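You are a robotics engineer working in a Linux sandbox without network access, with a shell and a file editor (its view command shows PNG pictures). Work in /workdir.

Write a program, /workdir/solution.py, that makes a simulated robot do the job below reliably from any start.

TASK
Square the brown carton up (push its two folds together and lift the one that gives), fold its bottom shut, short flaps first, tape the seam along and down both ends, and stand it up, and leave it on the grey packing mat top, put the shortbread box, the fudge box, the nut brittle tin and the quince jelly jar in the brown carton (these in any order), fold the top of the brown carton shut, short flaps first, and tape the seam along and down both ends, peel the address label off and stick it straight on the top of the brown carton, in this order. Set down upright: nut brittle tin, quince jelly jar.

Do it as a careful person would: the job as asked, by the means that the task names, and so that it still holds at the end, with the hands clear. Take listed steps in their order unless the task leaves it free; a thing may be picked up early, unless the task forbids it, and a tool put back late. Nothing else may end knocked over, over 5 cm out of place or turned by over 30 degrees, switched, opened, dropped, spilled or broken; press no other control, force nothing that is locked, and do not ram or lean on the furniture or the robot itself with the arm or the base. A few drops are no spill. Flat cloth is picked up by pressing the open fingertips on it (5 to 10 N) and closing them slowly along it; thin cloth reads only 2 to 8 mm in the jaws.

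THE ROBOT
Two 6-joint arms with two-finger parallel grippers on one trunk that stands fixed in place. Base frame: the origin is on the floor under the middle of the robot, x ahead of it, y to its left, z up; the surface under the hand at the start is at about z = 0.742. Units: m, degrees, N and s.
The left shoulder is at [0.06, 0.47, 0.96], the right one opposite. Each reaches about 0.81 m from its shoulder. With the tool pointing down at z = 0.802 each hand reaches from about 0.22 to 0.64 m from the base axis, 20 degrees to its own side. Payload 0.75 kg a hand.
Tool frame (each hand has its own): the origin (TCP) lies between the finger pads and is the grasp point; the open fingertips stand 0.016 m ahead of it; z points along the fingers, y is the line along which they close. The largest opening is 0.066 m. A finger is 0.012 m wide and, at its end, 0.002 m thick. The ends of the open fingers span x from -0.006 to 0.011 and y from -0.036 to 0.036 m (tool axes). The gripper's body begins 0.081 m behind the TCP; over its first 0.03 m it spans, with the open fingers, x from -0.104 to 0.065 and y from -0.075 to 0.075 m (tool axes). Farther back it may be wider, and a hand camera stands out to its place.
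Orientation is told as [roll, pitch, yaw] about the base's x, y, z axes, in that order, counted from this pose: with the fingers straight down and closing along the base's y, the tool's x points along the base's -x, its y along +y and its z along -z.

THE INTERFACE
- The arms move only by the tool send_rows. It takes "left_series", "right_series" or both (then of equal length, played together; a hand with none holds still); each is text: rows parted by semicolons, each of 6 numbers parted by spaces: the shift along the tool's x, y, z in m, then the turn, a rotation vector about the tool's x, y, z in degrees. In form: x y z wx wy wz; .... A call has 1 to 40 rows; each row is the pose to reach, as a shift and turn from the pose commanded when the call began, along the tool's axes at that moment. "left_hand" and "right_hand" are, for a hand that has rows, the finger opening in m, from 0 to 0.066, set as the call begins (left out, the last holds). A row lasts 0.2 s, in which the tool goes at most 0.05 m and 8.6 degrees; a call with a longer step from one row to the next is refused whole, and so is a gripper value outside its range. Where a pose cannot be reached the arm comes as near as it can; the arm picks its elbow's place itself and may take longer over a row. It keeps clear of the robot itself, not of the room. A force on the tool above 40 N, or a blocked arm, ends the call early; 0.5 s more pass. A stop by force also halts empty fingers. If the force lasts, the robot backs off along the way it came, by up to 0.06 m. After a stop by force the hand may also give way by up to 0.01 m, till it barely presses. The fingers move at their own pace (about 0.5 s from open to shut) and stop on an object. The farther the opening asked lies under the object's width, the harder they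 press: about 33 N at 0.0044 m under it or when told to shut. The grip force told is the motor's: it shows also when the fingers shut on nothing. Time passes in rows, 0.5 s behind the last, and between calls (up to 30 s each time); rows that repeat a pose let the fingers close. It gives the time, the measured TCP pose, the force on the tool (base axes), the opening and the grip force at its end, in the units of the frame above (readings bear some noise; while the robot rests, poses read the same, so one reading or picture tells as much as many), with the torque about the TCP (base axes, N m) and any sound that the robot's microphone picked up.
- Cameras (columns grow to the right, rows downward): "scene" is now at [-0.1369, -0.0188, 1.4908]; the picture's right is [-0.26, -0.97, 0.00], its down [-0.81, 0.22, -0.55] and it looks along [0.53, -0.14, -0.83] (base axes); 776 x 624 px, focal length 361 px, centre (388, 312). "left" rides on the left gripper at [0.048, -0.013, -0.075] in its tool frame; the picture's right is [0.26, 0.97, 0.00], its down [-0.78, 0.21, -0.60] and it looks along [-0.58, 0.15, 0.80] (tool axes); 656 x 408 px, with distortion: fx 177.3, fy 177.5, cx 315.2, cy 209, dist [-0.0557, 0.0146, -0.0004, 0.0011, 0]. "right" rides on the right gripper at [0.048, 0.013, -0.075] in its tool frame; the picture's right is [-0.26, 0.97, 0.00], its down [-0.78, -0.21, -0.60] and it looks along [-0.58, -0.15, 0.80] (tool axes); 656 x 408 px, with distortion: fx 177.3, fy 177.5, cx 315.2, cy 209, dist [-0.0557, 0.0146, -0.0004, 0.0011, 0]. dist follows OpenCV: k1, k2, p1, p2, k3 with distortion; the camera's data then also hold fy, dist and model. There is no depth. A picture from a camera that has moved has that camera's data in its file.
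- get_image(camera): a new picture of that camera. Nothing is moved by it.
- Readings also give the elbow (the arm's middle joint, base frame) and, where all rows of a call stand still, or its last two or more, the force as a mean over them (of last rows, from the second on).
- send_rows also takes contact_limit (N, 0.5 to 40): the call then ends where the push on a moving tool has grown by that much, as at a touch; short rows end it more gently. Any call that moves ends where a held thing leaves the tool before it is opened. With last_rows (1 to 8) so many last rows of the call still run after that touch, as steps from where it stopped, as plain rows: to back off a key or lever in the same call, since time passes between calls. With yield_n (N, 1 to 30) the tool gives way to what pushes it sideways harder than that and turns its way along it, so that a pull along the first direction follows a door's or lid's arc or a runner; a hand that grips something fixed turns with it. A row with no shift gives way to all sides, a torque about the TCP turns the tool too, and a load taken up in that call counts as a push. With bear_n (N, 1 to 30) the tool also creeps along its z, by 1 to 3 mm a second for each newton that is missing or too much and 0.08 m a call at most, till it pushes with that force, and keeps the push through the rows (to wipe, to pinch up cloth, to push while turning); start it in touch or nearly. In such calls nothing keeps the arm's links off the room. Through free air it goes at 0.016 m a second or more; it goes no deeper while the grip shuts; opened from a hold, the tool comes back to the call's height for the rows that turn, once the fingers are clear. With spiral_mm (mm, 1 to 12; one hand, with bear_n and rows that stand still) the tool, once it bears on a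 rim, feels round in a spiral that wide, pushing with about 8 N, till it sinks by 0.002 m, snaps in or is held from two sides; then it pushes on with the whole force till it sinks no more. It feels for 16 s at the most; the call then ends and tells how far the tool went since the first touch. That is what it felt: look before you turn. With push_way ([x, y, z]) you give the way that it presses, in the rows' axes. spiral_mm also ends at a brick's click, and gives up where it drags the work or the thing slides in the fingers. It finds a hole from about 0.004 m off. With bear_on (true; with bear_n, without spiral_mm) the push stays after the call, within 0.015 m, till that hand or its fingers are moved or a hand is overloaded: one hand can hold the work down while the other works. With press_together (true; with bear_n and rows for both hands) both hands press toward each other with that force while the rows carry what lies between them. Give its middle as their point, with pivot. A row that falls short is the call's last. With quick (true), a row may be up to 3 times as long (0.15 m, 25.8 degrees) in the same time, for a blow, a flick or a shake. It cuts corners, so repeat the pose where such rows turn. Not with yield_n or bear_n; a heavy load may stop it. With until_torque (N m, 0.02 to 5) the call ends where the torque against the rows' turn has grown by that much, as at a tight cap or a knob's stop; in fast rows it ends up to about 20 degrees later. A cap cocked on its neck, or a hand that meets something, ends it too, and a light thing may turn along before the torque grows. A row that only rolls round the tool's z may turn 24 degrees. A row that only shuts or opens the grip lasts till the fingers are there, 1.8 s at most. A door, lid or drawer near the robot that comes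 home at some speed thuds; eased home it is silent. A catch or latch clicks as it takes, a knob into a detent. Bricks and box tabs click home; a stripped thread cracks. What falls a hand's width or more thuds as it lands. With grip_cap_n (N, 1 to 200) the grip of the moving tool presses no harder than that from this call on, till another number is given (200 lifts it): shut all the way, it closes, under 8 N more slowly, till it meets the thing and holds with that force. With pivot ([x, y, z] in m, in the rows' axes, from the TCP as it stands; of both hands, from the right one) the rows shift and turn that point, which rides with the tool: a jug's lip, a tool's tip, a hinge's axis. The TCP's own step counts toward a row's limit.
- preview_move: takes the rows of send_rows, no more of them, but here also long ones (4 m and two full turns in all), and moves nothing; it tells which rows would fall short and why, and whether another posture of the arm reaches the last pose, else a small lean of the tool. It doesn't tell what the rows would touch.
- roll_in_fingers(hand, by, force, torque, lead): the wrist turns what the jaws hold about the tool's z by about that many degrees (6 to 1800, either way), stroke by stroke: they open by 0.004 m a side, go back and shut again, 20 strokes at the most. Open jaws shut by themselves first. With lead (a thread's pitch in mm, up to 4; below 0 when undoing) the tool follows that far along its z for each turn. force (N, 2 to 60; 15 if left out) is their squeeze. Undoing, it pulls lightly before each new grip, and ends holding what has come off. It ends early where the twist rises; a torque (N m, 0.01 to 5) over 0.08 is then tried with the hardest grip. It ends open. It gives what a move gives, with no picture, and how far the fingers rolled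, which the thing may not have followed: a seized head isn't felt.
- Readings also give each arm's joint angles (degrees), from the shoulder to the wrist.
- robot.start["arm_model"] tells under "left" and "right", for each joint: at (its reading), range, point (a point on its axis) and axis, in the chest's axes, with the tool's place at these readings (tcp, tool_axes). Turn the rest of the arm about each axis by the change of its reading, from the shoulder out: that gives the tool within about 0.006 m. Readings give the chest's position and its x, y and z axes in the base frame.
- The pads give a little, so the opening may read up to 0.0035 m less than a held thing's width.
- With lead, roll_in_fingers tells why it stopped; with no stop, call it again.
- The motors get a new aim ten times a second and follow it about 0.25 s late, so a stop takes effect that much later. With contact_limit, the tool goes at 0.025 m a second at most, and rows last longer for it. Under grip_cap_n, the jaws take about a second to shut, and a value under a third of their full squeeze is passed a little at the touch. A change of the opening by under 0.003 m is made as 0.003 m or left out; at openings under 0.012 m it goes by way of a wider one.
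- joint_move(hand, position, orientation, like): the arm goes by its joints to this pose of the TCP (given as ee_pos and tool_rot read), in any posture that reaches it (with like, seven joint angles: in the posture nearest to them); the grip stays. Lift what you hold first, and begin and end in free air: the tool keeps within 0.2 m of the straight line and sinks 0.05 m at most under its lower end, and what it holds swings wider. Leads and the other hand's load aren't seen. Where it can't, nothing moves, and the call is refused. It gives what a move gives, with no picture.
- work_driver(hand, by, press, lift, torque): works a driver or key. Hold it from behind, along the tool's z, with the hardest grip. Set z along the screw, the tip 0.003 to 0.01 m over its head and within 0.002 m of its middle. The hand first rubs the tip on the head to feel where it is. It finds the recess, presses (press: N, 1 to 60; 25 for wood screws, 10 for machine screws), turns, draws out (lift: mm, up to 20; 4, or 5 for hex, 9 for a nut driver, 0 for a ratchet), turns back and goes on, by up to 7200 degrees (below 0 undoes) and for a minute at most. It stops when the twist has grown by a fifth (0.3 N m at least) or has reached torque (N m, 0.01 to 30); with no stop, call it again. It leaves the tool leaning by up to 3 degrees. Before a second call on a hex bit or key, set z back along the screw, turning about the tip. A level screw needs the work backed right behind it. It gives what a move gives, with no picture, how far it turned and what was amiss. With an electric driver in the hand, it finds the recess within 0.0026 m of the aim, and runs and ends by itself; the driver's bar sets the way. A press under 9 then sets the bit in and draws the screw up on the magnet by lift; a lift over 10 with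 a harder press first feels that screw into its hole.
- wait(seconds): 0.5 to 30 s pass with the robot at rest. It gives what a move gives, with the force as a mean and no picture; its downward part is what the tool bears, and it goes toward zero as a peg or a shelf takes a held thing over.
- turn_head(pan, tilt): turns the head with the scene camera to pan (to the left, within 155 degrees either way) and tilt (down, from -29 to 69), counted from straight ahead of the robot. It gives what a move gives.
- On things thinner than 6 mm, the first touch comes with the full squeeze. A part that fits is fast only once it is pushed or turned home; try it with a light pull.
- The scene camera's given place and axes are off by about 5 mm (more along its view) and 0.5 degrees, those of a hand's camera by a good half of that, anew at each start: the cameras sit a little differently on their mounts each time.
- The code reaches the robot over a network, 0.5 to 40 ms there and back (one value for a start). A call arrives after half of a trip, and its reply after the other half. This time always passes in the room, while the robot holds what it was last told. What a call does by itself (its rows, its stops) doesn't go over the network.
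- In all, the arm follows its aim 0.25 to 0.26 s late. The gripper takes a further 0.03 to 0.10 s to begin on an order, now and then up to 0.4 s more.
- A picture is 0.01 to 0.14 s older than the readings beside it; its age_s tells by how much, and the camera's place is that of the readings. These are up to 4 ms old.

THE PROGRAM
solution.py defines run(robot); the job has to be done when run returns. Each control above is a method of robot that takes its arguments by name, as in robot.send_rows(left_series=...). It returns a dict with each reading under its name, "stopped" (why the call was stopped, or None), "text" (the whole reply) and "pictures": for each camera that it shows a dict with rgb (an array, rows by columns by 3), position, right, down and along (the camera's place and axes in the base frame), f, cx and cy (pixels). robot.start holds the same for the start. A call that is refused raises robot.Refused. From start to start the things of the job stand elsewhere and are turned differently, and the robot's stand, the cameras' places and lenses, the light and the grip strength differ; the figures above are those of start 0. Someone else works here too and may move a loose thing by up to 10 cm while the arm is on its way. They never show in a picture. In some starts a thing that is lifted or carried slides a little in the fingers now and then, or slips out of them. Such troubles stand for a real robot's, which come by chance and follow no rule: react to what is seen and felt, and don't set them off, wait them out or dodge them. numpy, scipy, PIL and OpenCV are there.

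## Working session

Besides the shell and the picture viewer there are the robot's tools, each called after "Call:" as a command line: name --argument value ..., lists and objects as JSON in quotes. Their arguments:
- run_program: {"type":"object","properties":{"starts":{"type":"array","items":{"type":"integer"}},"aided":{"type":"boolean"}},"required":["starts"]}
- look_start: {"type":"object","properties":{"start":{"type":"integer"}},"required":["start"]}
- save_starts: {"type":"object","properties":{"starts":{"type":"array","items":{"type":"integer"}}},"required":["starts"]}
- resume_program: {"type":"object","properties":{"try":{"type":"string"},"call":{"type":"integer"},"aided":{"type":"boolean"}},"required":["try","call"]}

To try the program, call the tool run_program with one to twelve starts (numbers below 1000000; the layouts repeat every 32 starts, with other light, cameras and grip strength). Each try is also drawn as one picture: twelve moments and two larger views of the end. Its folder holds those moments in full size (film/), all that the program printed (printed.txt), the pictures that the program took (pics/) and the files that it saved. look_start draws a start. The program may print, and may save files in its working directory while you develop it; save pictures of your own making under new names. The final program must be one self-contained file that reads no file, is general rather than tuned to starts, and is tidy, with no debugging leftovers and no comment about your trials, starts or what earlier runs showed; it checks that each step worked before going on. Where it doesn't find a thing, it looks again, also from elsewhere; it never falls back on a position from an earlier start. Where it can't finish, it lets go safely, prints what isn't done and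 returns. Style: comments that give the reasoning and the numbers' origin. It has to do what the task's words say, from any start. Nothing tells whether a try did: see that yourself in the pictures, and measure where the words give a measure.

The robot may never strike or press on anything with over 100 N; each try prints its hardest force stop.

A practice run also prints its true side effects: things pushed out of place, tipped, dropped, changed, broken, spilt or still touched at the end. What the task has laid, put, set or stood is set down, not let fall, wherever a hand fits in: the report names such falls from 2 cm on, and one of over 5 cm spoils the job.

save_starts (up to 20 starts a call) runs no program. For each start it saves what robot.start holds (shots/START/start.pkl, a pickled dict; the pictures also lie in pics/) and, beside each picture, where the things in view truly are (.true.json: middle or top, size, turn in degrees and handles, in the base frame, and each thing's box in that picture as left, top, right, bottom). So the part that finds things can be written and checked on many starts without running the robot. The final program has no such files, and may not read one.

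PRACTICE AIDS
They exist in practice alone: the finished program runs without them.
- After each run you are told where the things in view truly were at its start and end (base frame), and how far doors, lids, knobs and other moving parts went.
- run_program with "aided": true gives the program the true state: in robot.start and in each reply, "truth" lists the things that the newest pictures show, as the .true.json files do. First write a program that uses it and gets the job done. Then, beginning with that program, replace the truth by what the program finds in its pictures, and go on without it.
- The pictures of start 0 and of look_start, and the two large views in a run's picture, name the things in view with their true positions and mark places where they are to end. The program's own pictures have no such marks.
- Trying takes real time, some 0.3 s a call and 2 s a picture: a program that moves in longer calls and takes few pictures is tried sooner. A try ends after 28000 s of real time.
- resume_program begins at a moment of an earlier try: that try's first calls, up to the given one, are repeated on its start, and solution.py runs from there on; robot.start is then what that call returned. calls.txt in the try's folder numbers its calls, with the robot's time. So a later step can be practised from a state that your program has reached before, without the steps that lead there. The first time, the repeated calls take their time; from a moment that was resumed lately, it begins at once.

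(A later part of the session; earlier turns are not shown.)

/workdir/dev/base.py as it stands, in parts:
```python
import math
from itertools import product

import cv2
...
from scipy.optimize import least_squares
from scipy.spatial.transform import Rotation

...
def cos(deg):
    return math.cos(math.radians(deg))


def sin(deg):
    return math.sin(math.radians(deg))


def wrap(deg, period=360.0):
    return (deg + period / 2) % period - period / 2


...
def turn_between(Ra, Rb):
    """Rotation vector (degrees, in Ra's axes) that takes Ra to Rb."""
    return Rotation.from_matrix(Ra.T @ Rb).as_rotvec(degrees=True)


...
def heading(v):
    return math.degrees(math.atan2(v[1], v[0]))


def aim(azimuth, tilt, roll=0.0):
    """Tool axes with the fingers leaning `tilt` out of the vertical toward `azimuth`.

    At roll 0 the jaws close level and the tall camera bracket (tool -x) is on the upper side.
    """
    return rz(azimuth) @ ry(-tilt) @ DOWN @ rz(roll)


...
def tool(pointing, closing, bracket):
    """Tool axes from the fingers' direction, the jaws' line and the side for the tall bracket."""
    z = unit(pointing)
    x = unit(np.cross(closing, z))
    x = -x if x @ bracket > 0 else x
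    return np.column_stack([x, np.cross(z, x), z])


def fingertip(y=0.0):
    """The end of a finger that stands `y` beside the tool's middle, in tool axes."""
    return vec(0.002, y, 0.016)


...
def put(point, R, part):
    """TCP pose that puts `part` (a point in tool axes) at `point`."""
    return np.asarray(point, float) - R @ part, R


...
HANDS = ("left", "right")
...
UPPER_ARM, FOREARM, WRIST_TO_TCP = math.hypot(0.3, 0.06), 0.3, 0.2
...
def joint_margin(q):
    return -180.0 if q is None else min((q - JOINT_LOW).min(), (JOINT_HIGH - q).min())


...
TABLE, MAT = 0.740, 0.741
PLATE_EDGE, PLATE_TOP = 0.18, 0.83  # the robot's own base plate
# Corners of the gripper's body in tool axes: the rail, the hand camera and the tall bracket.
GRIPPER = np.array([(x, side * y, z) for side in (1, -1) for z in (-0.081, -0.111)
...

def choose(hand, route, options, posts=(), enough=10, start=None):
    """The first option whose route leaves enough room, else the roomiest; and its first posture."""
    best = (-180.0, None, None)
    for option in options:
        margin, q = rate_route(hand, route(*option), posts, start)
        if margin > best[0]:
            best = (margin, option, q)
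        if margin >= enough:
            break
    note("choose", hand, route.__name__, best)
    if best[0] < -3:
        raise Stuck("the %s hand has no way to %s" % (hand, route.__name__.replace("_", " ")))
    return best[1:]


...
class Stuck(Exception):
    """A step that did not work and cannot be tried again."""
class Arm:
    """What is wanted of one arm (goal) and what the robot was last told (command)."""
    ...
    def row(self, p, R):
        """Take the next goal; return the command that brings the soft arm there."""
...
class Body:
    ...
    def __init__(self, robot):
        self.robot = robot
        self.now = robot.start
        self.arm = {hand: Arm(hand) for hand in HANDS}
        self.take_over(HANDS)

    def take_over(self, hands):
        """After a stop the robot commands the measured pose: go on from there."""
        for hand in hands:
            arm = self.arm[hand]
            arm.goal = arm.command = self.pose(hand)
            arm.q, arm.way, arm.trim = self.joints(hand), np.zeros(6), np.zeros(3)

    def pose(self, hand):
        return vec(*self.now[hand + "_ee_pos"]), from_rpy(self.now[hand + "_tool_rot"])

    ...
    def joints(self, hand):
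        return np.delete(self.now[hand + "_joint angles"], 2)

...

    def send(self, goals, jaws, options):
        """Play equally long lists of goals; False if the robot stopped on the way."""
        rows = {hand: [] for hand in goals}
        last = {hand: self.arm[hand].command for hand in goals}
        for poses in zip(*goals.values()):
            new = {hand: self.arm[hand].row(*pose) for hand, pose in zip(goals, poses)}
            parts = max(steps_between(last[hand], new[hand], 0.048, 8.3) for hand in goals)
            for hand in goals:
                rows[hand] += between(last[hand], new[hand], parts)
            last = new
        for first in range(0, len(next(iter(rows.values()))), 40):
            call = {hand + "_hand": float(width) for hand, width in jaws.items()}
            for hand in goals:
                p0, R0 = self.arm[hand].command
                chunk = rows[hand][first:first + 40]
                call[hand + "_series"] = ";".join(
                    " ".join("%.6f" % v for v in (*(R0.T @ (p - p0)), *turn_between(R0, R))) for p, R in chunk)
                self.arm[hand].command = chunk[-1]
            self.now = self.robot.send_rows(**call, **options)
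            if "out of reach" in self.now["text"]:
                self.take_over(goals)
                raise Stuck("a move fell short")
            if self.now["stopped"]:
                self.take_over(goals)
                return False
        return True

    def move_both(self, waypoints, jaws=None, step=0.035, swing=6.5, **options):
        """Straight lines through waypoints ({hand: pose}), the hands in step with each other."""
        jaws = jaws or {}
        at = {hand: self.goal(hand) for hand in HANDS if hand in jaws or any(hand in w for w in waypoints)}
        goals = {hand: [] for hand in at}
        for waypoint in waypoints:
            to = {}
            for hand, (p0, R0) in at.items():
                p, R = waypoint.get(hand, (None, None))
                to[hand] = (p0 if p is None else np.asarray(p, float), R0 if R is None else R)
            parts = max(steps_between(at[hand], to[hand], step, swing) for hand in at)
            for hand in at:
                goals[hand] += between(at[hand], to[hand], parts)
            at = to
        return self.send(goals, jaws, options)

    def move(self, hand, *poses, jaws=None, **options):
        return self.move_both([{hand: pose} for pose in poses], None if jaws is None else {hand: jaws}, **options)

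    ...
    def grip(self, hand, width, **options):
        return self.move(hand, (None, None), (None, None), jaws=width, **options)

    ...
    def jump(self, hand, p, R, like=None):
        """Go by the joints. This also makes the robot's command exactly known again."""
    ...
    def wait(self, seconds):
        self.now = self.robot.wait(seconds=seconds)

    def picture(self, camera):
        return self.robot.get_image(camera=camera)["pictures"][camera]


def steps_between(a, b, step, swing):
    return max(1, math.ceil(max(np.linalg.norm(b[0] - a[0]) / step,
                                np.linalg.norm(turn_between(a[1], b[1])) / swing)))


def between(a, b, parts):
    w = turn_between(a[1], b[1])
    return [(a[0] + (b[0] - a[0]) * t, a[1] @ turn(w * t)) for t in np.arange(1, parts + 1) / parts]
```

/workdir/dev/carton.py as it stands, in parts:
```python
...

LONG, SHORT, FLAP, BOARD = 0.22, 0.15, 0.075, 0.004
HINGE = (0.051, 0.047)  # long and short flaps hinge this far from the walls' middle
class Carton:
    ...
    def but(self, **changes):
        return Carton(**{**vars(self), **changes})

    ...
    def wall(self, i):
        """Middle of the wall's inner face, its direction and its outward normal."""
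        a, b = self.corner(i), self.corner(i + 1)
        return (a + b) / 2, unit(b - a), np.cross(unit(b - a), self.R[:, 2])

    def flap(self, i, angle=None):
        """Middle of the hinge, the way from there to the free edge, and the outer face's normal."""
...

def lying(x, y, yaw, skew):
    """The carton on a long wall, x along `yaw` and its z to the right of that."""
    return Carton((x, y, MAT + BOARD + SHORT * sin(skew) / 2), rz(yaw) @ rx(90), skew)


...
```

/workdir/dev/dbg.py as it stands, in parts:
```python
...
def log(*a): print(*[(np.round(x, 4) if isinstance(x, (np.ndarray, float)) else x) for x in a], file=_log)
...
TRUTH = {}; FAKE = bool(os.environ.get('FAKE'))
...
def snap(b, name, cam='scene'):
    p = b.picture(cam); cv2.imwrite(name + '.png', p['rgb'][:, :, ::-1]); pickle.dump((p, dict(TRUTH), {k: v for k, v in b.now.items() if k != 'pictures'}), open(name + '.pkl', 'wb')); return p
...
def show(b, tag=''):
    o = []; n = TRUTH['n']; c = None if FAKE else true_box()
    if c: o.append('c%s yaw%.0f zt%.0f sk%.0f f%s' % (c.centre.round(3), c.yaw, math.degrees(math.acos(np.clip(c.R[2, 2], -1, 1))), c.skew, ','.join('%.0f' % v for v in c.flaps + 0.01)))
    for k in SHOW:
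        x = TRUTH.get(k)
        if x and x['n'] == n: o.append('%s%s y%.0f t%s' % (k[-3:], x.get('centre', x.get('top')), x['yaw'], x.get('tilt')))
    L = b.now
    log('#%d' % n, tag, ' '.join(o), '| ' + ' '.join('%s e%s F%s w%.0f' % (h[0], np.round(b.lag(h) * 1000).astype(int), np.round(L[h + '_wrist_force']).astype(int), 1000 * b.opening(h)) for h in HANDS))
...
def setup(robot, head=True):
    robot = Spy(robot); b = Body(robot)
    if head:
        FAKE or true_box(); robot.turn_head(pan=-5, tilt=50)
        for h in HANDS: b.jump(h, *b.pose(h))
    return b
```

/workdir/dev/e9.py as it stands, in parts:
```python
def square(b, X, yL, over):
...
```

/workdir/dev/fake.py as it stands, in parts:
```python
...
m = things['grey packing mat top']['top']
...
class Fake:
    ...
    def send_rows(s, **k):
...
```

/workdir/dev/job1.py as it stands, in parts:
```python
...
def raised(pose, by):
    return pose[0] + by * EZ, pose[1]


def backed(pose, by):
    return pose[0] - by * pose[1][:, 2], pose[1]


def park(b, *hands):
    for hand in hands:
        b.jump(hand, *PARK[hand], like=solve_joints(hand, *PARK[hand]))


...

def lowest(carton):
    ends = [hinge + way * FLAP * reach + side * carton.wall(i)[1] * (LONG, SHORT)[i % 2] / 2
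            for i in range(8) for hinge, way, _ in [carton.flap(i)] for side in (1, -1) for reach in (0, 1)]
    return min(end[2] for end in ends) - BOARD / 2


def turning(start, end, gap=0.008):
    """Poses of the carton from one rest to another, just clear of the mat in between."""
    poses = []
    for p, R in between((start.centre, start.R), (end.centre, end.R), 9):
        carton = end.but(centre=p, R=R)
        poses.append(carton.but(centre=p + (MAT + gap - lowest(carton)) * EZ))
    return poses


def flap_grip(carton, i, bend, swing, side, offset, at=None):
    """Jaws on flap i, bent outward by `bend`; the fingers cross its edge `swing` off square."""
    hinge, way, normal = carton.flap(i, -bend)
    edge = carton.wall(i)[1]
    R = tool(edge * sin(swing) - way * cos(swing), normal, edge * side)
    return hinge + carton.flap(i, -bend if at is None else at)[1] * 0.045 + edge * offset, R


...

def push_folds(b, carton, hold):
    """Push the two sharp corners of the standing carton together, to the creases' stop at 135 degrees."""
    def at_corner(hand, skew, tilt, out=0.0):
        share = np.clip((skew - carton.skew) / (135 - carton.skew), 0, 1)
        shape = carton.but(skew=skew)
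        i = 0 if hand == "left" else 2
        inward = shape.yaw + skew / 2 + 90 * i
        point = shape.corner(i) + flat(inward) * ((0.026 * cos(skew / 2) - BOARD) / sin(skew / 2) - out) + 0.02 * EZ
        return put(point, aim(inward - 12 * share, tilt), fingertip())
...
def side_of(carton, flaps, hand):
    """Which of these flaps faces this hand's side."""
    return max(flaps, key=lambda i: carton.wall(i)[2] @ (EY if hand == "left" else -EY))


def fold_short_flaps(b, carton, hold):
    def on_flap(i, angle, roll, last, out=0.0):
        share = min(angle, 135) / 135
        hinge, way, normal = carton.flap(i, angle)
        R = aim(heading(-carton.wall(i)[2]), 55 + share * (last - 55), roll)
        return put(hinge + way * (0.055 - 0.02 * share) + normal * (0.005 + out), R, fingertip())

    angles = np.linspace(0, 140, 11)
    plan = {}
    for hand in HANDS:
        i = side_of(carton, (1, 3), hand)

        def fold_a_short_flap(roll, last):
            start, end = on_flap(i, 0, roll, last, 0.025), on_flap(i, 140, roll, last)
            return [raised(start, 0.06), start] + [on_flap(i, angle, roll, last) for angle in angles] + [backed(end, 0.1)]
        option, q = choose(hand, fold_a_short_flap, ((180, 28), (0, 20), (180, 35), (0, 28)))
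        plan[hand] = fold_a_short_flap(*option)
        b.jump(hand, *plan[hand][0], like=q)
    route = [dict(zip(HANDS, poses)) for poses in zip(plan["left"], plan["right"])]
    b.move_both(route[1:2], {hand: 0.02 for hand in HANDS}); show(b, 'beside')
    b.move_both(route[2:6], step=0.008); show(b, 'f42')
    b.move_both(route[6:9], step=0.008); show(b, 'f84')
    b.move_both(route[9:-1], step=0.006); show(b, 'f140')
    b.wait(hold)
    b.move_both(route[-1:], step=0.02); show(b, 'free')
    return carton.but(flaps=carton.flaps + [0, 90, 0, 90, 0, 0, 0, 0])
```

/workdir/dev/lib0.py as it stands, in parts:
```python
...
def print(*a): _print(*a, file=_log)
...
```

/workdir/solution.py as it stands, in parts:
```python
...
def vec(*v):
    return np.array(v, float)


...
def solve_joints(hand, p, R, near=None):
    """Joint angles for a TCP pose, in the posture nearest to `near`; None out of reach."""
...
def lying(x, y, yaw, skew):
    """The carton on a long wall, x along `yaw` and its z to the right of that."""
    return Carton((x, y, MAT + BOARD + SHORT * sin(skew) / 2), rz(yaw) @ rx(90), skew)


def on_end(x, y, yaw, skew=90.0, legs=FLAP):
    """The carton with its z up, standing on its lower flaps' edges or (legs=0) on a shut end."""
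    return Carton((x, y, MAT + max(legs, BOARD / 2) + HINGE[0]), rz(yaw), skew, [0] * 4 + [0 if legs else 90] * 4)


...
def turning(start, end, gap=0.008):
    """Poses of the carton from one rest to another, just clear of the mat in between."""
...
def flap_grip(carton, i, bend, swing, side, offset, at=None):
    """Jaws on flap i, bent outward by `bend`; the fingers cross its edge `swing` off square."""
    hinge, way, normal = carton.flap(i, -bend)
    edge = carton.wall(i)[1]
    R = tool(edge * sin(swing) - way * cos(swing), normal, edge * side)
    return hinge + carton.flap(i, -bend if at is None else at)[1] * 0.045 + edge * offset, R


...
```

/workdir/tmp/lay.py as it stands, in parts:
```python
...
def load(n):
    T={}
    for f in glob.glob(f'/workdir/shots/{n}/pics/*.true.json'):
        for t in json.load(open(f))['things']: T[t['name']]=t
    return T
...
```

```bash
cd /workdir; ./lg 70 170
```

```text
== runs/023_start23
#7 flat c[ 0.491 -0.132  0.747] yaw-97 zt90 sk2 f0,0,0,0,0,0,0,0 | l e[ 1 -1 -5] F[ 3 -2  3] w66 r e[ 1  1 -3] F[4 1 3] w66
l drag_the_carton room 17 (15, 0.08) [52 42 61  0 63  0]
r drag_the_carton room 33 (15, 0.03) [ 30  15 106   0  44   0]
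#20 pressed c[ 0.494 -0.136  0.748] yaw-97 zt90 sk2 f0,0,0,0,0,0,0,0 | l e[1 0 6] F[-6  8 13] w0 r e[ 1 -1  6] F[-8 -5 19] w0
#21 dragged c[ 0.507 -0.066  0.748] yaw-99 zt90 sk2 f0,0,0,0,0,0,0,0 | l e[ 0 -5  7] F[ 4 -6  1] w0 r e[ 9 -3  6] F[-6 -6  9] w0
#25 A c[ 0.506 -0.067  0.747] yaw-100 zt90 sk2 f0,0,0,0,0,0,0,0 | l e[ 2 -1 -5] F[ 3 -2  1] w0 r e[ 2  1 -4] F[4 1 2] w0
l pin_the_ledge room 16 (0, 41) [ 67  31  95 -54  43   4]
r lift_the_fold room 12 (50,) [ 24   6 129 -95 -11  -6]
0.5 1.0 0.3 -0.7 -1.1 0.7 0.3 -0.1 -0.8 mat 0.744 0.7438 hover 0.0064
#48 nudged c[ 0.511 -0.069  0.748] yaw-103 zt90 sk2 f0,0,0,0,0,0,0,0 | l e[-1  0 -1] F[-4  6  2] w0 r e[0 0 1] F[ 2  1 -3] w60
ledge 0.0029
#49 pin c[ 0.517 -0.074  0.748] yaw-103 zt90 sk2 f-0,0,0,0,0,0,0,0 | l e[ 3 -7 13] F[-7  6 15] w0 r e[0 0 1] F[ 1  1 -3] w60
#52 under c[ 0.518 -0.074  0.748] yaw-103 zt90 sk2 f-0,0,0,0,0,0,0,0 | l e[ 4 -7 13] F[-5  6 14] w0 r e[ 5 -8 -1] F[-4 -5  2] w60
#53 th30 c[ 0.525 -0.062  0.778] yaw-101 zt90 sk26 f0,0,0,0,0,0,0,0 | l e[ 7 -5 13] F[-4  6 14] w0 r e[ 10 -17   0] F[ 4 -6 -2] w60
#54 th110 c[0.549 0.032 0.818] yaw-97 zt90 sk102 f-0,0,-0,0,0,0,0,0 | l e[12 -3 13] F[-1  5 11] w0 r e[ 5 -4  2] F[-4 -4  4] w60
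#58 free c[ 0.536 -0.028  0.803] yaw-97 zt90 sk50 f-0,0,-0,0,0,0,0,0 | l e[-1  0  1] F[ 0  0 -3] w0 r e[1 2 1] F[ 0  0 -4] w60
#60 B c[ 0.536 -0.028  0.803] yaw-97 zt90 sk50 f-0,-1,-0,0,0,0,0,0 | l e[ 2 -1 -4] F[ 5 -2  3] w0 r e[1 1 2] F[ 1  1 -4] w60
r carry_the_carton room 11 (20, 45, 1) [ 57  27 128  21 -52 -84]
#62 astride c[ 0.545 -0.028  0.803] yaw-94 zt90 sk50 f-0,-1,-0,0,0,0,0,0 | l e[ 2 -1 -5] F[ 3 -2  2] w0 r e[ 0  1 -1] F[-2 -3  3] w60
#63 grip c[ 0.54  -0.017  0.807] yaw-94 zt81 sk38 f0,-1,-8,0,3,0,0,0 | l e[ 1 -1 -5] F[ 2 -2  0] w0 r e[4 0 4] F[ 4  4 -5] w2
TEXT 64 right hand out of reach, approached as far as the arm can: row 8 (row 8: the arm can't take that pose from this posture; short by 0.005 m and 2.0 degrees)
STUCK a move fell short
== runs/023_start3
#7 flat c[ 0.46  -0.11   0.747] yaw-90 zt90 sk2 f0,0,0,0,0,0,0,0 | l e[ 0 -1 -5] F[ 3 -3  2] w66 r e[ 1  0 -3] F[5 1 3] w66
l drag_the_carton room 10 (15, 0.03) [51 40 64  0 61  0]
r drag_the_carton room 37 (15, 0.03) [ 33  14 107   0  44   0]
#19 pressed c[ 0.462 -0.111  0.748] yaw-90 zt90 sk2 f0,0,0,0,0,0,0,0 | l e[ 1 -1  8] F[-5  6 14] w0 r e[1 0 5] F[-7 -5 20] w0
#20 dragged c[ 0.503 -0.113  0.748] yaw-99 zt90 sk2 f0,0,0,0,0,0,0,0 | l e[ 0 -3  8] F[-8  9  9] w0 r e[ 4 -1  5] F[-10  -6  13] w0
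#24 A c[ 0.503 -0.113  0.747] yaw-99 zt90 sk2 f0,0,0,0,0,0,0,0 | l e[ 1 -3 -5] F[ 3 -2  2] w0 r e[ 2  2 -4] F[4 1 3] w0
l pin_the_ledge room 13 (0, 41) [ 70  39  80 -49  49   0]
r lift_the_fold room 24 (50,) [ 14   4 132 -97 -19 -13]
0.3 0.2 -0.8 -0.4 -0.5 0.1 0.6 0.1 0.1 mat 0.7375 0.7402 hover 0.0076
#50 nudged c[ 0.509 -0.114  0.748] yaw-103 zt90 sk2 f0,0,0,0,0,0,0,0 | l e[-1 -1  0] F[-4  6  2] w0 r e[0 0 1] F[ 3  1 -3] w60
ledge 0.0029
#51 pin c[ 0.513 -0.119  0.748] yaw-103 zt90 sk2 f-0,0,0,0,0,0,0,0 | l e[ 2 -6 13] F[-5  7 13] w0 r e[0 0 1] F[ 2  1 -3] w60
#54 under c[ 0.514 -0.12   0.748] yaw-103 zt90 sk2 f-0,0,0,0,0,0,0,0 | l e[ 2 -7 13] F[-5  7 13] w0 r e[ 2 -1  1] F[-3 -3  2] w60
#55 th30 c[ 0.52  -0.109  0.777] yaw-101 zt90 sk26 f-0,0,0,0,0,0,0,0 | l e[ 5 -6 13] F[-3  5 11] w0 r e[ 4 -8 -1] F[ 3 -2 -6] w60
#56 th110 c[ 0.537 -0.026  0.819] yaw-101 zt90 sk102 f-0,0,0,0,0,0,0,0 | l e[ 6 -6 13] F[-3  6 11] w0 r e[ 4 -4  2] F[-4 -4  4] w60
#60 free c[ 0.522 -0.087  0.802] yaw-101 zt90 sk49 f0,0,0,0,0,0,0,0 | l e[-2  0  0] F[ 1  0 -3] w0 r e[ 2 -1  0] F[ 0 -1 -4] w60
#62 B c[ 0.522 -0.087  0.802] yaw-101 zt90 sk49 f0,0,0,0,0,0,0,0 | l e[ 2 -1 -4] F[ 3 -3  2] w0 r e[2 0 1] F[ 0  0 -4] w60
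r carry_the_carton room 16 (20, 60, 1) [ 42  27 140  -9 -67 -71]
#64 astride c[ 0.549 -0.088  0.778] yaw-99 zt90 sk26 f0,-1,2,0,-1,0,0,0 | l e[ 2 -1 -5] F[ 3 -3  2] w0 r e[-1  1  1] F[-3 -3  2] w60
#65 grip c[ 0.55  -0.085  0.783] yaw-99 zt90 sk30 f0,-1,2,0,-1,0,0,0 | l e[ 2 -1 -5] F[ 2 -2  1] w0 r e[1 2 3] F[ 4  3 -5] w0
#66 half c[ 0.55  -0.085  0.783] yaw-99 zt90 sk30 f0,-1,2,0,-1,0,0,0 | l e[ 1 -1 -5] F[ 2 -2  2] w0 r e[0 1 1] F[ 0  0 -3] w0
#67 over c[ 0.55  -0.085  0.783] yaw-99 zt90 sk30 f0,-1,2,0,-1,0,0,0 | l e[ 1 -1 -5] F[ 3 -2  1] w0 r e[-1  0  0] F[-7 -3 -1] w0
#68 down c[ 0.55  -0.085  0.783] yaw-99 zt90 sk30 f0,-1,2,0,-1,0,0,0 | l e[ 1  0 -5] F[ 3 -1  0] w0 r e[1 0 0] F[ 2 -1  2] w0
#69 let go c[ 0.55  -0.085  0.783] yaw-99 zt90 sk30 f0,-1,2,0,-1,0,0,0 | l e[ 1  0 -5] F[ 2 -2  0] w0 r e[ 1 -2  0] F[ 7  2 -2] w60
#70 away c[ 0.55  -0.085  0.783] yaw-99 zt90 sk30 f0,-1,2,0,-1,0,0,0 | l e[ 1  0 -5] F[ 1 -1  0] w0 r e[ 1 -1  0] F[ 8  3 -1] w60
#72 C c[ 0.55  -0.085  0.783] yaw-99 zt90 sk30 f0,-1,2,0,-1,0,0,0 | l e[ 1  0 -5] F[ 1 -2  0] w0 r e[ 2  0 -3] F[4 2 3] w60
l push_a_fold room -2 (50,) [ 26  48  55  50  58 -78]
r push_a_fold room -180 None None
STUCK the right hand has no way to push a fold
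== runs/023_start4
#7 flat c[ 0.46  -0.16   0.747] yaw-90 zt90 sk2 f0,0,0,0,0,0,0,0 | l e[ 0 -1 -5] F[ 2 -2  2] w66 r e[ 1  1 -3] F[4 3 2] w66
l drag_the_carton room 11 (15, 0.08) [57 42 60  0 63  0]
r drag_the_carton room 40 (15, 0.03) [ 27  10 113   0  42   0]
#19 pressed c[ 0.463 -0.163  0.748] yaw-90 zt90 sk2 f0,0,0,0,0,0,0,0 | l e[ 1 -1  6] F[-6  7 13] w0 r e[2 0 6] F[-7 -5 21] w0
#20 dragged c[ 0.499 -0.161  0.748] yaw-97 zt90 sk2 f0,0,0,0,0,0,0,0 | l e[-5 -7  7] F[-9  8  7] w0 r e[5 0 6] F[-8 -5 14] w0
#24 A c[ 0.499 -0.162  0.747] yaw-98 zt90 sk2 f0,0,0,0,0,0,0,0 | l e[ 1 -2 -5] F[ 4 -3  2] w0 r e[ 2  1 -3] F[3 1 1] w0
l pin_the_ledge room 10 (-10, 41) [ 71  44  70 -45  48 -11]
r lift_the_fold room 24 (50,) [   4    3  133 -101  -27  -17]
0.6 -0.2 -0.3 0.3 0.1 -0.0 0.3 -0.1 -0.2 mat 0.7389 0.7444 hover 0.0072
#48 nudged c[ 0.503 -0.163  0.748] yaw-100 zt90 sk2 f0,0,0,0,0,0,0,0 | l e[-1 -1  0] F[-3  7  2] w0 r e[ 1 -1  1] F[ 3  0 -3] w60
ledge 0.0028
#49 pin c[ 0.507 -0.167  0.748] yaw-100 zt90 sk2 f-0,0,0,0,0,0,0,0 | l e[ 1 -6 13] F[-5  8 10] w0 r e[ 1 -1  1] F[ 1 -1 -2] w60
#52 under c[ 0.51  -0.165  0.748] yaw-99 zt90 sk2 f-0,0,0,0,0,0,0,0 | l e[ 3 -5 13] F[-4  8 11] w0 r e[  7 -15   0] F[-4 -7  4] w60
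#53 th30 c[ 0.514 -0.146  0.781] yaw-98 zt91 sk27 f1,0,0,0,0,0,0,0 | l e[ 8 -3 13] F[-2  6 11] w0 r e[  8 -16   2] F[ 2 -2 -4] w60
#54 th110 c[ 0.527 -0.057  0.816] yaw-97 zt90 sk108 f0,0,1,0,0,0,0,0 | l e[ 8 -3 13] F[-3  6 10] w0 r e[ 4 -3  1] F[-4 -3  2] w60
#58 free c[ 0.515 -0.12   0.807] yaw-98 zt90 sk55 f0,0,1,0,0,0,0,0 | l e[-1 -1  2] F[ 1 -1 -4] w0 r e[ 1 -1  0] F[ 1 -1 -3] w60
#60 B c[ 0.515 -0.12   0.807] yaw-98 zt90 sk55 f0,0,1,0,0,0,0,0 | l e[ 2 -1 -4] F[ 4 -1  1] w0 r e[ 1 -1  1] F[ 2  0 -4] w60
r carry_the_carton room 10 (20, 15, 1) [  72   22  125 -101   60   62]
#62 astride c[ 0.515 -0.12   0.807] yaw-98 zt90 sk55 f0,0,1,0,0,0,0,0 | l e[ 1 -1 -5] F[ 3 -1  1] w0 r e[1 1 2] F[-2 -5  2] w60
#63 grip c[ 0.518 -0.119  0.812] yaw-98 zt84 sk53 f0,0,-9,0,0,0,0,0 | l e[ 1 -1 -5] F[ 2 -2  1] w0 r e[2 2 4] F[0 0 0] w3
#64 half c[ 0.472 -0.139  0.877] yaw-100 zt39 sk42 f0,0,-6,0,0,0,0,0 | l e[ 1 -1 -5] F[ 3 -2  1] w0 r e[ 2 -1  1] F[-3 -4  0] w2
#65 over c[ 0.404 -0.165  0.881] yaw-99 zt12 sk54 f0,0,-5,0,0,0,-0,0 | l e[ 1  0 -5] F[ 2 -1  1] w0 r e[ 4 -3  6] F[-7 -6  3] w2
#66 down c[ 0.41  -0.169  0.882] yaw-100 zt15 sk54 f0,0,-3,0,0,0,-0,0 | l e[ 1  0 -5] F[ 2 -2  0] w0 r e[ 11 -11  12] F[10  0 18] w2
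#67 let go c[ 0.383 -0.169  0.868] yaw-102 zt0 sk56 f0,0,-1,0,0,0,-0,0 | l e[ 1  0 -5] F[ 2 -2  0] w0 r e[-1  1  0] F[11  6  1] w60
#68 away c[ 0.388 -0.17   0.868] yaw-104 zt0 sk57 f0,0,-1,0,0,0,0,0 | l e[ 1  0 -5] F[ 2 -2  0] w0 r e[ 0  0 -1] F[-9 -5 -3] w60
#70 C c[ 0.388 -0.17   0.868] yaw-104 zt0 sk57 f0,0,-1,0,0,0,0,0 | l e[ 0  0 -5] F[ 2 -2  1] w0 r e[ 1  2 -3] F[3 1 3] w60
l push_a_fold room 25 (60,) [  48    6  104 -117  -26  106]
r push_a_fold room 22 (60,) [  -9   13   95   54  100 -117]
#73 beside c[ 0.388 -0.17   0.868] yaw-104 zt0 sk57 f0,0,-1,0,0,0,0,0 | l e[ 0  1 -1] F[ 1 -1  3] w50 r e[-1  0  1] F[ 2 -1  2] w50
#74 mid c[ 0.391 -0.182  0.868] yaw-96 zt0 sk70 f0,0,-1,0,0,0,0,0 | l e[12  9 -3] F[-5 14  4] w52 r e[ 12 -26   1] F[ -3 -11   3] w52
STOP 75 stopped in row 8 (right hand): the held thing left the tool; the commanded pose is now the measured one
#75 over c[ 0.382 -0.175  0.868] yaw-123 zt0 sk131 f0,0,-1,0,0,0,1,0 | l e[0 0 0] F[-1  2  0] w50 r e[0 0 0] F[ 1 -1  0] w51
#76 held c[ 0.382 -0.175  0.868] yaw-123 zt0 sk131 f0,0,-1,0,0,0,1,0 | l e[0 0 0] F[-1  2 -1] w50 r e[0 0 0] F[2 0 0] w51
#77 eased c[ 0.379 -0.175  0.868] yaw-131 zt0 sk102 f0,0,-1,0,0,0,1,0 | l e[ 3 -3 13] F[-4  4  1] w50 r e[3 1 8] F[ 6  0 -3] w51
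#78 free c[ 0.379 -0.175  0.868] yaw-128 zt0 sk95 f0,0,-1,0,0,0,1,0 | l e[ 1  0 14] F[ 1 -1 -3] w50 r e[-1  0  8] F[ 0  0 -3] w51
#81 D c[ 0.379 -0.175  0.868] yaw-128 zt0 sk95 f0,0,-1,0,0,0,1,0 | l e[ 1 -1 -5] F[ 4 -2  1] w50 r e[ 1  0 -4] F[4 0 3] w51
l fold_a_short_flap room -180 None None
STUCK the left hand has no way to fold a short flap
```

View /workdir/runs/023_start4/film.png

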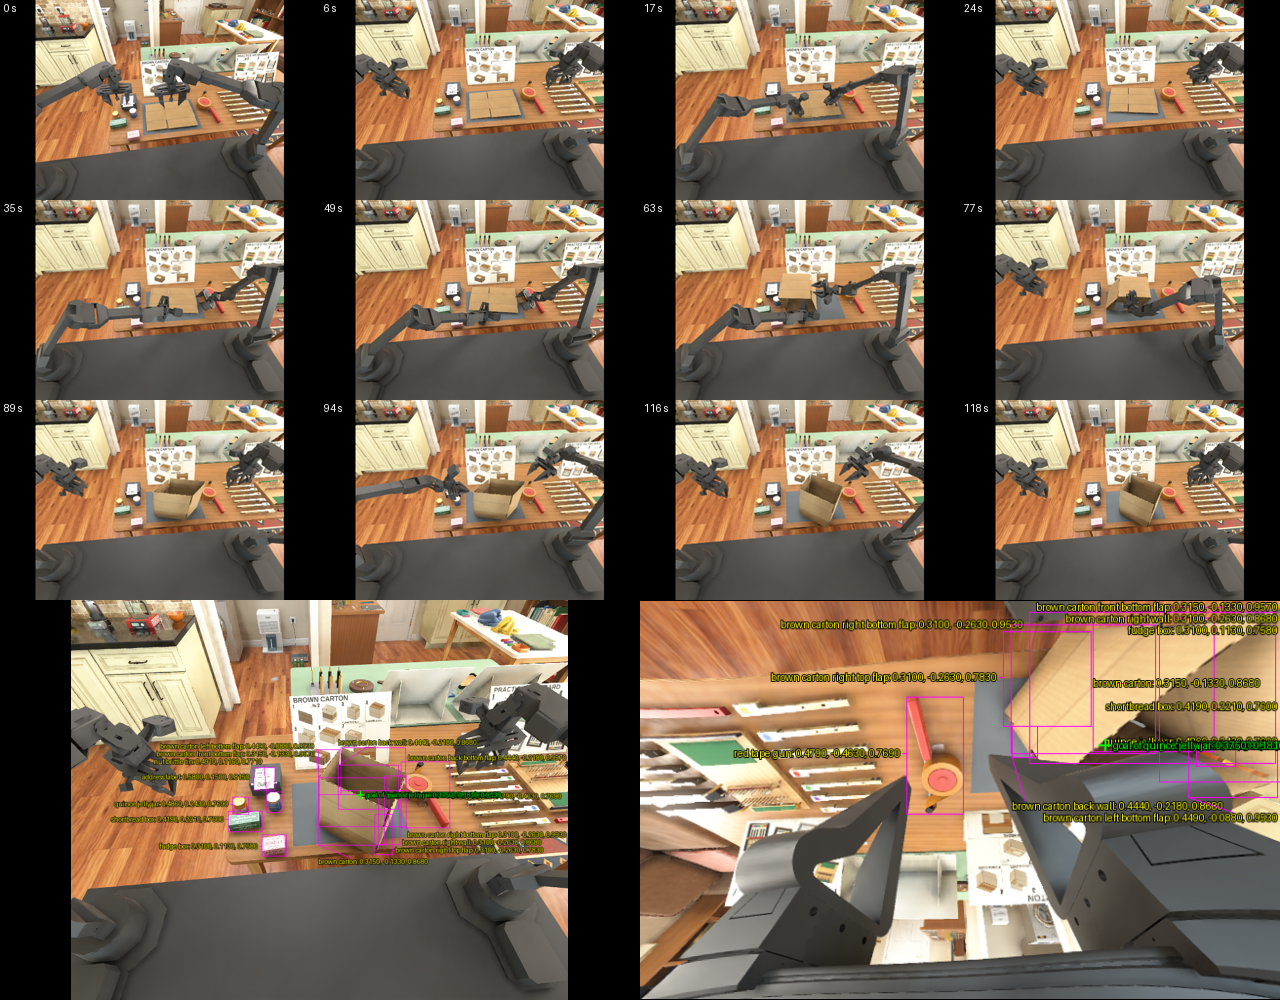

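```bash
cd /workdir; cat > tmp/L.py <<'E'
import os,sys,numpy as np
os.environ['FAKE']=os.environ.get('FAKE','3'); os.makedirs('/workdir/tmp/fake',exist_ok=True); os.chdir('/workdir/tmp/fake')
exec(open('/workdir/solution.py').read()); os.chdir('/workdir')
E
python3 - <<'E'
exec(open('tmp/L.py').read())
c=lying(0.536,-0.028,-97,50); t=on_end(0.42,-0.08,-100,50); g=(2,20,45,1,0.03)
q=vec(57,27,128,21,-52,-84)
for k in [c]+turning(c,t):
    q=solve_joints('right',*flap_grip(k,*g),q); print(q.round())
import pickle
S=pickle.load(open('shots/3/start.pkl','rb')); print([j['range'] for j in S['arm_model']['right']['joints']] if 'joints' in S['arm_model']['right'] else S['arm_model']['right'])
E
tail -3 runs/023_start23/calls.txt | cut -c1-300
```

```text
[ 53.  34. 111.  19. -43. -87.]
[ 51.  25. 111.  20. -27. -82.]
[ 48.  19. 109.  16. -11. -73.]
[  45.   16.  104.   53.    5. -105.]
[ 41.  15.  98.  37.  18. -83.]
[ 38.  16.  92.  38.  31. -78.]
[ 34.  19.  86.  40.  42. -73.]
[ 31.  23.  81.  43.  52. -70.]
[ 28.  27.  76.  47.  61. -67.]
[ 25.  32.  73.  51.  68. -64.]
{'at': [61.3, 21.06, 0.0, 60.78, -0.02, 99.04, 61.03], 'range': [[-175.0, 175.0], [-104.0, 70.0], [0.0, 0.0], [2.0, 178.0], [-175.0, 175.0], [-105.0, 126.0], [-175.0, 175.0]], 'point': [[0.06, -0.47, -0.0481], [0.06, -0.47, 0.0], [0.06, -0.47, 0.0], [0.1385, -0.3267, 0.2586], [0.2335, -0.1531, 0.287], [0.2811, -0.0662, 0.3012], [0.2803, -0.0677, 0.1964]], 'axis': [[0.0, 0.0, 1.0], [-0.8771, 0.4803, 0.0], [0.0, 0.0, 0.0], [-0.8771, 0.4803, 0.0], [0.4754, 0.8682, 0.142], [-0.8771, 0.4803, -0.0004], [-0.0071, -0.0137, -0.9999]], 'slides': [False, False, False, False, False, False, False], 'tcp': [0.2797, -0.069, 0.1014], 'tool_axes': [[-1.0, -0.0039, 0.0063], [-0.0039, 0.9999, -0.0137], [-0.0063, -0.0137, -0.9999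]]}
62 74.5 s send_rows
63 75.6 s send_rows
64 77.8 s send_rows
```

```bash
cd /workdir; python3 - <<'E'
s=open('dev/base.py').read()
s=s.replace("import math\n","import math\nimport re\n",1)
old=s[s.index('# Corners of the gripper'):s.index('def choose(')]
new='''# Outline of the gripper in tool axes: its rail, the hand camera, the tall bracket, the fingers' roots.
GRIPPER = np.array(
    [(x, y, z) for z in (-0.081, -0.111) for x in (-0.015, 0.015) for y in np.linspace(-0.075, 0.075, 7)]
    + [(x, y, z) for z in (-0.081, -0.111) for x in (0.065, 0.04, -0.045, -0.075, -0.104) for y in (-0.027, 0.027)])


def outline(p, R):
    return p + GRIPPER @ R.T


def outside(*beyond):
    """Distance from a solid, given how far a point lies beyond each of its sides."""
    beyond = np.array(beyond)
    return np.linalg.norm(np.maximum(beyond, 0), axis=0) + np.minimum(beyond.max(axis=0), 0)


# An obstacle is a function that gives the distance of points from it.
def table(points):
    return np.minimum(points[:, 2] - TABLE, outside(points[:, 0] - PLATE_EDGE, points[:, 2] - PLATE_TOP))


def post(x, y, radius, top):
    return lambda points: outside(np.hypot(*(points[:, :2] - (x, y)).T) - radius, points[:, 2] - top)


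def other_hand(*poses):
    cloud = np.vstack([outline(*pose) for pose in poses])
    return lambda points: cdist(points, cloud).min(axis=1) - 0.025


def clearance(poses, obstacles):
    """Room (m) around the gripper and around the wrist's motors, a ball of 0.06."""
    points = np.vstack([outline(*pose) for pose in poses])
    wrists = np.array([p - R[:, 2] * WRIST_TO_TCP for p, R in poses])
    return min(min(solid(points).min(), solid(wrists).min() - 0.06) for solid in (table, *obstacles))


def rate_route(hand, poses, obstacles=(), start=None, least=-180.0):
    """How much room a route leaves (degrees in the joints, mm around the gripper), and its first posture."""
    best = (least, None)
    if any(solve_joints(hand, *pose) is None for pose in poses):
        return best
    poses = poses[:1] + [pose for a, b in zip(poses, poses[1:]) for pose in between(a, b, steps_between(a, b, 0.05, 12))]
    room = 1000 * clearance(poses, obstacles)
    q = solve_joints(hand, *poses[0])
    for first in [start] if start is not None else (q, wrap(q * vec(1, 1, 1, 1, -1, 1) + vec(0, 0, 0, 180, 0, 180))):
        margin, last = room, first
        for pose in poses:
            q = solve_joints(hand, *pose, last)
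            # Near its straight posture the wrist would have to whirl round: no more than 35 degrees a step.
            margin = min(margin, joint_margin(q), 0 if q is None else 35 - np.abs(q - last).max())
            if margin <= best[0]:
                break
            last = q
        else:
            best = (margin, first)
    return best


'''
s=s.replace(old,new)
s=s.replace("def choose(hand, route, options, posts=(), enough=10, start=None):","def choose(hand, route, options, obstacles=(), enough=10, start=None):")
s=s.replace("rate_route(hand, route(*option), posts, start)","rate_route(hand, route(*option), obstacles, start, best[0])")
s=s.replace("from scipy.spatial.transform","from scipy.spatial.distance import cdist\nfrom scipy.spatial.transform")
old=s[s.index('    def take_over('):s.index('    def pose(')]
new='''    def take_over(self, hands):
        """After a stop the robot holds the measured pose: go on from there."""
        for hand in hands:
            arm = self.arm[hand]
            arm.q, arm.way, arm.trim = self.joints(hand), np.zeros(6), np.zeros(3)
            arm.command = arm.row(*self.pose(hand))

'''
s=s.replace(old,new)
old=s[s.index('    def send('):s.index('    def move_both(')]
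new='''    def send(self, goals, jaws, options, stumbles=3):
        """Play equally long lists of goals; False if a force or a lost hold stopped the robot."""
        rows, source = {hand: [] for hand in goals}, []
        last = {hand: self.arm[hand].command for hand in goals}
        for index, poses in enumerate(zip(*goals.values())):
            new = {hand: self.arm[hand].row(*pose) for hand, pose in zip(goals, poses)}
            parts = max(steps_between(last[hand], new[hand], 0.048, 8.3) for hand in goals)
            for hand in goals:
                rows[hand] += between(last[hand], new[hand], parts)
            source += [index] * parts
            last = new
        for first in range(0, len(source), 40):
            call = {hand + "_hand": float(width) for hand, width in jaws.items()}
            for hand in goals:
                p0, R0 = self.arm[hand].command
                chunk = rows[hand][first:first + 40]
                call[hand + "_series"] = ";".join(
                    " ".join("%.6f" % v for v in (*(R0.T @ (p - p0)), *turn_between(R0, R))) for p, R in chunk)
                self.arm[hand].command = chunk[-1]
            self.now = self.robot.send_rows(**call, **options)
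            # A row that falls a little short, or a thing that only brushed both fingers, is no reason to give up.
            stumble = re.search(r"out of reach.*?row (\\d+)", self.now["text"])
            if not self.holding and "left the tool" in (self.now["stopped"] or ""):
                stumble = re.search(r"row (\\d+)", self.now["stopped"])
            if stumble or self.now["stopped"]:
                self.take_over(goals)
                if not stumble:
                    return False
                if not stumbles:
                    raise Stuck("a move keeps falling short")
                reached = source[min(first + int(stumble[1]), len(source) - 1)]
                return self.send({hand: goals[hand][reached:] for hand in goals}, jaws, options, stumbles - 1)
        return True

'''
s=s.replace(old,new)
s=s.replace('''        self.arm = {hand: Arm(hand) for hand in HANDS}
''','''        self.arm = {hand: Arm(hand) for hand in HANDS}
        self.holding = False  # whether a thing that leaves the fingers matters just now
''')
open('dev/base.py','w').write(s)

s=open('dev/carton.py').read()
s=s.replace('''

def lying(''','''
    def boards(self):
        """Middle, axes and half sizes of the four walls and the eight flaps."""
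        boards = []
        for i in range(4):
            middle, along, out = self.wall(i)
            boards.append((middle + out * BOARD / 2, np.column_stack([along, self.R[:, 2], out]),
                           vec((LONG, SHORT)[i % 2] / 2, HINGE[i % 2], BOARD / 2)))
        for i in range(8):
            hinge, way, normal = self.flap(i)
            boards.append((hinge + way * FLAP / 2, np.column_stack([self.wall(i)[1], way, normal]),
                           vec((LONG, SHORT)[i % 2] / 2 - SLOT, FLAP / 2, BOARD / 2)))
        return boards

    def lowest(self):
        return min(middle[2] - np.abs(axes[2]) @ half for middle, axes, half in self.boards())

    def folded(self, angle, *which):
        return self.but(flaps=[angle if i in which else now for i, now in enumerate(self.flaps)])

    def __call__(self, points):
        """The carton as an obstacle."""
        return np.min([outside(*(np.abs((points - middle) @ axes) - half).T)
                       for middle, axes, half in self.boards()], axis=0)


def lying(''',1)
s=s.replace("LONG, SHORT, FLAP, BOARD = 0.22, 0.15, 0.075, 0.004","LONG, SHORT, FLAP, BOARD, SLOT = 0.22, 0.15, 0.075, 0.004, 0.002")
open('dev/carton.py','w').write(s)

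s=open('dev/job1.py').read()
s=s[:s.index('def lowest(')]+s[s.index('def turning('):s.index('def flap_grip(')].replace('lowest(carton)','carton.lowest()')+'''def flap_grip(carton, i, swing, side, offset, bend=0.0):
    """Jaws on flap i, bent outward by `bend`; the fingers cross its edge `swing` off square."""
    hinge, way, normal = carton.flap(i, carton.flaps[i] - bend)
    edge = carton.wall(i)[1]
    return hinge + way * (FLAP - 0.02) + edge * offset, tool(edge * sin(swing) - way * cos(swing), normal, edge * side)


def carry_by_flap(b, carton, flaps, target, obstacles, offset=0.0, hand="right"):
    def carry_the_carton(i, swing, side):
        # The carton's weight bends the flap by 5 degrees.
        start, end = (flap_grip(pose, i, swing, side, offset) for pose in (carton, target))
        return ([raised(backed(start, 0.06), 0.04), backed(start, 0.06), start]
                + [flap_grip(pose, i, swing, side, offset, 5) for pose in turning(carton, target)]
                + [end, backed(end, 0.07)])

    options = [(i, swing, side) for swing, side, i in product((0, 15, -15, 25, -25, 35, -35), (1, -1), flaps)
               if carton(outline(*flap_grip(carton, i, swing, side, offset))).min() > 0.008]
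    option, q = choose(hand, carry_the_carton, options, obstacles, 10)
    route = carry_the_carton(*option)
    b.jump(hand, *route[0], like=q)
    b.move(hand, *route[1:3], jaws=0.05); show(b, 'astride')
    b.grip(hand, 0.0); show(b, 'grip')
    b.move(hand, *route[3:-2], step=0.02, swing=4); show(b, 'over')
    b.move(hand, route[-2], step=0.005); show(b, 'down')
    b.grip(hand, 0.04); show(b, 'let go')
    b.move(hand, route[-1]); show(b, 'away')
    return target


'''+s[s.index('def push_folds('):s.index('def fold_short_flaps(')]+'''def on_flap(carton, i, angle, R, tip, out=0.0):
    """A fingertip on flap i at this angle; it slides toward the hinge so as not to go deep."""
    hinge, way, normal = carton.flap(i, angle)
    return put(hinge + way * np.interp(angle, (0, 90, 135), (0.055, 0.045, 0.032)) + normal * (0.005 + out), R, tip)


def fold_short_flaps(b, carton, hold, over=140):
    angles = np.linspace(0, over, 11)
    plan, obstacles = {}, [carton.folded(135, 1, 3)]
    for hand in HANDS:
        i = side_of(carton, (1, 3), hand)

        def fold_a_short_flap(turned, tilt, roll):
            R = aim(heading(-carton.wall(i)[2]) + turned, tilt, roll)
            start, end = on_flap(carton, i, 0, R, fingertip(), 0.03), on_flap(carton, i, over, R, fingertip())
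            return [raised(start, 0.05), start] + [on_flap(carton, i, angle, R, fingertip()) for angle in angles] + [backed(end, 0.1)]
        option, q = choose(hand, fold_a_short_flap, product((0, 20, -20, 40, -40), (20, 26, 12), (180, 0)), obstacles, 8)
        plan[hand] = fold_a_short_flap(*option)
        obstacles = obstacles + [other_hand(*plan[hand][-2:])]
        b.jump(hand, *plan[hand][0], like=q)
    route = [dict(zip(HANDS, poses)) for poses in zip(plan["left"], plan["right"])]
    b.move_both(route[1:2], {hand: 0.0 for hand in HANDS}); show(b, 'beside')
    b.move_both(route[2:6], step=0.008); show(b, 'f42')
    b.move_both(route[6:9], step=0.008); show(b, 'f84')
    b.move_both(route[9:-1], step=0.006); show(b, 'f140')
    b.wait(hold)
    b.move_both(route[-1:], step=0.02); show(b, 'free')
    return carton.folded(90, 1, 3)
'''
s=s.replace('posts','obstacles')
open('dev/job1.py','w').write(s)
s=open('dev/dbg.py').read()
s=s.replace('''        for h in HANDS: b.jump(h, *b.pose(h))
''','''        for h in HANDS: b.jump(h, *b.pose(h))
    else: b.picture('scene')
''')
s+='''
def true_posts(m):
    return [post(*TRUTH[k]['centre'][:2], r, z) for k, r, z in (('nut brittle tin', 0.027, 0.802), ('quince jelly jar', 0.026, 0.80), ('fudge box', 0.04, 0.777), ('shortbread box', 0.05, 0.78)) if k in TRUTH] + [post(m[0] + 0.05, m[1] - 0.29, 0.055, 0.80)]
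'''
open('dev/dbg.py','w').write(s)
E
cat > dev/e12.py <<'E'


look = true_carton
def run(robot):
    b = setup(robot, False); m = (0.46, -0.16); posts = true_posts(m)
    park(b, *HANDS)
    try:
        c = look(b, on_end(0.379, -0.175, -128, 95)); show(b, 'D')
        c = carry_by_flap(b, c, (0, 2), on_end(0.43, -0.12, -100, 95), posts); park(b, *HANDS); c = look(b, c); show(b, 'F0')
        c = fold_short_flaps(b, c, 3); park(b, *HANDS); c = look(b, c); show(b, 'E'); snap(b, 'E')
        c = carry_by_flap(b, c, (0, 2), on_end(0.45, -0.10, -195, 90).folded(90, 1, 3), posts); park(b, *HANDS); c = look(b, c); show(b, 'F')
    except Stuck as e: log('STUCK', e)
E
./mk job1 e12; time python3 dev/fake.py 4; cut -c1-150 tmp/fake/log.txt | grep -E 'room|STUCK'
```

```text
fake 4 ok: calls 30 time 54
r carry_the_carton room 26 (0, 0, -1) [53 13 71  0 96  1]
l fold_a_short_flap room 4 (0, 26, 180) [ 41  39  39  21  86 127]
r fold_a_short_flap room 6 (40, 20, 180) [20 11 83 19 91 75]
r carry_the_carton room 19 (2, 15, 1) [ 32  39  29  11 101 -44]
real	0m0.880s
user	0m0.899s
sys	0m0.084s
```

Call:
resume_program --try "runs/023_start4" --call 81 --aided true

```text
start 4: the program ran to its end; ended at 171 s after 36 calls; force stops 0; side effects: none; picture: runs/024_start4/film.png
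truly, at the start (base frame, m): grey packing mat top top [0.46, -0.16, 0.741], turned -90.0 degrees; shortbread box middle [0.419, 0.221, 0.76], turned -85.0 degrees; brown carton inside top [0.415, -0.085, 0.82], turned -90.0 degrees; fudge box middle [0.31, 0.113, 0.758], turned 94.0 degrees; nut brittle tin middle [0.491, 0.116, 0.771], turned -117.0 degrees; quince jelly jar middle [0.486, 0.243, 0.769], turned -96.0 degrees; address label middle [0.58, 0.15, 0.815], turned -90.0 degrees; brown carton left bottom flap middle [0.375, -0.05, 0.75], turned to 0.0 degrees (shut 90.0, open 0.0); brown carton front bottom flap middle [0.371, -0.085, 0.743], turned to 0.0 degrees (shut 90.0, open 0.0); brown carton back bottom flap middle [0.371, -0.235, 0.752], turned to 0.0 degrees (shut 90.0, open 0.0); brown carton left wall middle [0.46, -0.05, 0.75], turned to 2.0 degrees (shut 90.0, open 0.0); brown carton back wall middle [0.46, -0.235, 0.752], turned to 178.0 degrees (shut 90.0, open 0.0); label feeder middle [0.606, 0.15, 0.777], turned -90.0 degrees; brown carton left top flap middle [0.545, -0.05, 0.75], turned to 0.0 degrees (shut 90.0, open 0.0); brown carton front top flap middle [0.549, -0.085, 0.743], turned to 0.0 degrees (shut 90.0, open 0.0)
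truly, at the end (base frame, m): brown carton middle [0.485, -0.029, 0.868], turned 166.0 degrees; grey packing mat top top [0.46, -0.16, 0.741], turned -90.0 degrees; shortbread box middle [0.419, 0.221, 0.76], turned -85.0 degrees; brown carton inside top [0.467, -0.104, 0.913], turned 166.0 degrees; fudge box middle [0.31, 0.113, 0.758], turned 94.0 degrees; nut brittle tin middle [0.491, 0.116, 0.771], turned -117.0 degrees; quince jelly jar middle [0.486, 0.243, 0.769], turned -96.0 degrees; address label middle [0.58, 0.15, 0.815], turned -90.0 degrees; brown carton back bottom flap middle [0.442, -0.176, 0.957], turned to 0.8 degrees (shut 90.0, open 0.0); brown carton back wall middle [0.442, -0.177, 0.868], turned to 92.6 degrees (shut 90.0, open 0.0); red tape gun middle [0.479, -0.463, 0.769], turned 5.0 degrees; brown carton right bottom flap middle [0.386, -0.085, 0.935], turned to 58.2 degrees (shut 90.0, open 0.0); brown carton right wall middle [0.355, -0.076, 0.868], turned to 87.4 degrees (shut 90.0, open 0.0); brown carton left bottom flap middle [0.545, -0.122, 0.94], turned to 48.5 degrees (shut 90.0, open 0.0); brown carton back top flap middle [0.442, -0.178, 0.779], turned to -1.0 degrees (shut 90.0, open 0.0); brown carton front bottom flap middle [0.485, -0.029, 0.957], turned to -1.4 degrees (shut 90.0, open 0.0)
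truly, parts that move: brown carton left bottom flap turns from 90 (shut) to 0 (open) degrees: 0 at the start, 0 to 86.1 on the way, 48.5 at the end; brown carton front bottom flap turns from 90 (shut) to 0 (open) degrees: 0 at the start, -5.2 to 1.4 on the way, -1.4 at the end; brown carton back bottom flap turns from 90 (shut) to 0 (open) degrees: 0 at the start, -9 to 1 on the way, 0.8 at the end; brown carton left wall turns from 90 (shut) to 0 (open) degrees: 2 at the start, 2 to 130.8 on the way, 87.4 at the end; brown carton back wall turns from 90 (shut) to 0 (open) degrees: 178 at the start, 49.2 to 178 on the way, 92.6 at the end; brown carton left top flap turns from 90 (shut) to 0 (open) degrees: 0 at the start, 0 to 0 on the way, -0 at the end; brown carton front top flap turns from 90 (shut) to 0 (open) degrees: 0 at the start, 0 to 3.5 on the way, 1.3 at the end; brown carton back top flap turns from 90 (shut) to 0 (open) degrees: 0 at the start, -1 to 2.2 on the way, -1 at the end
```

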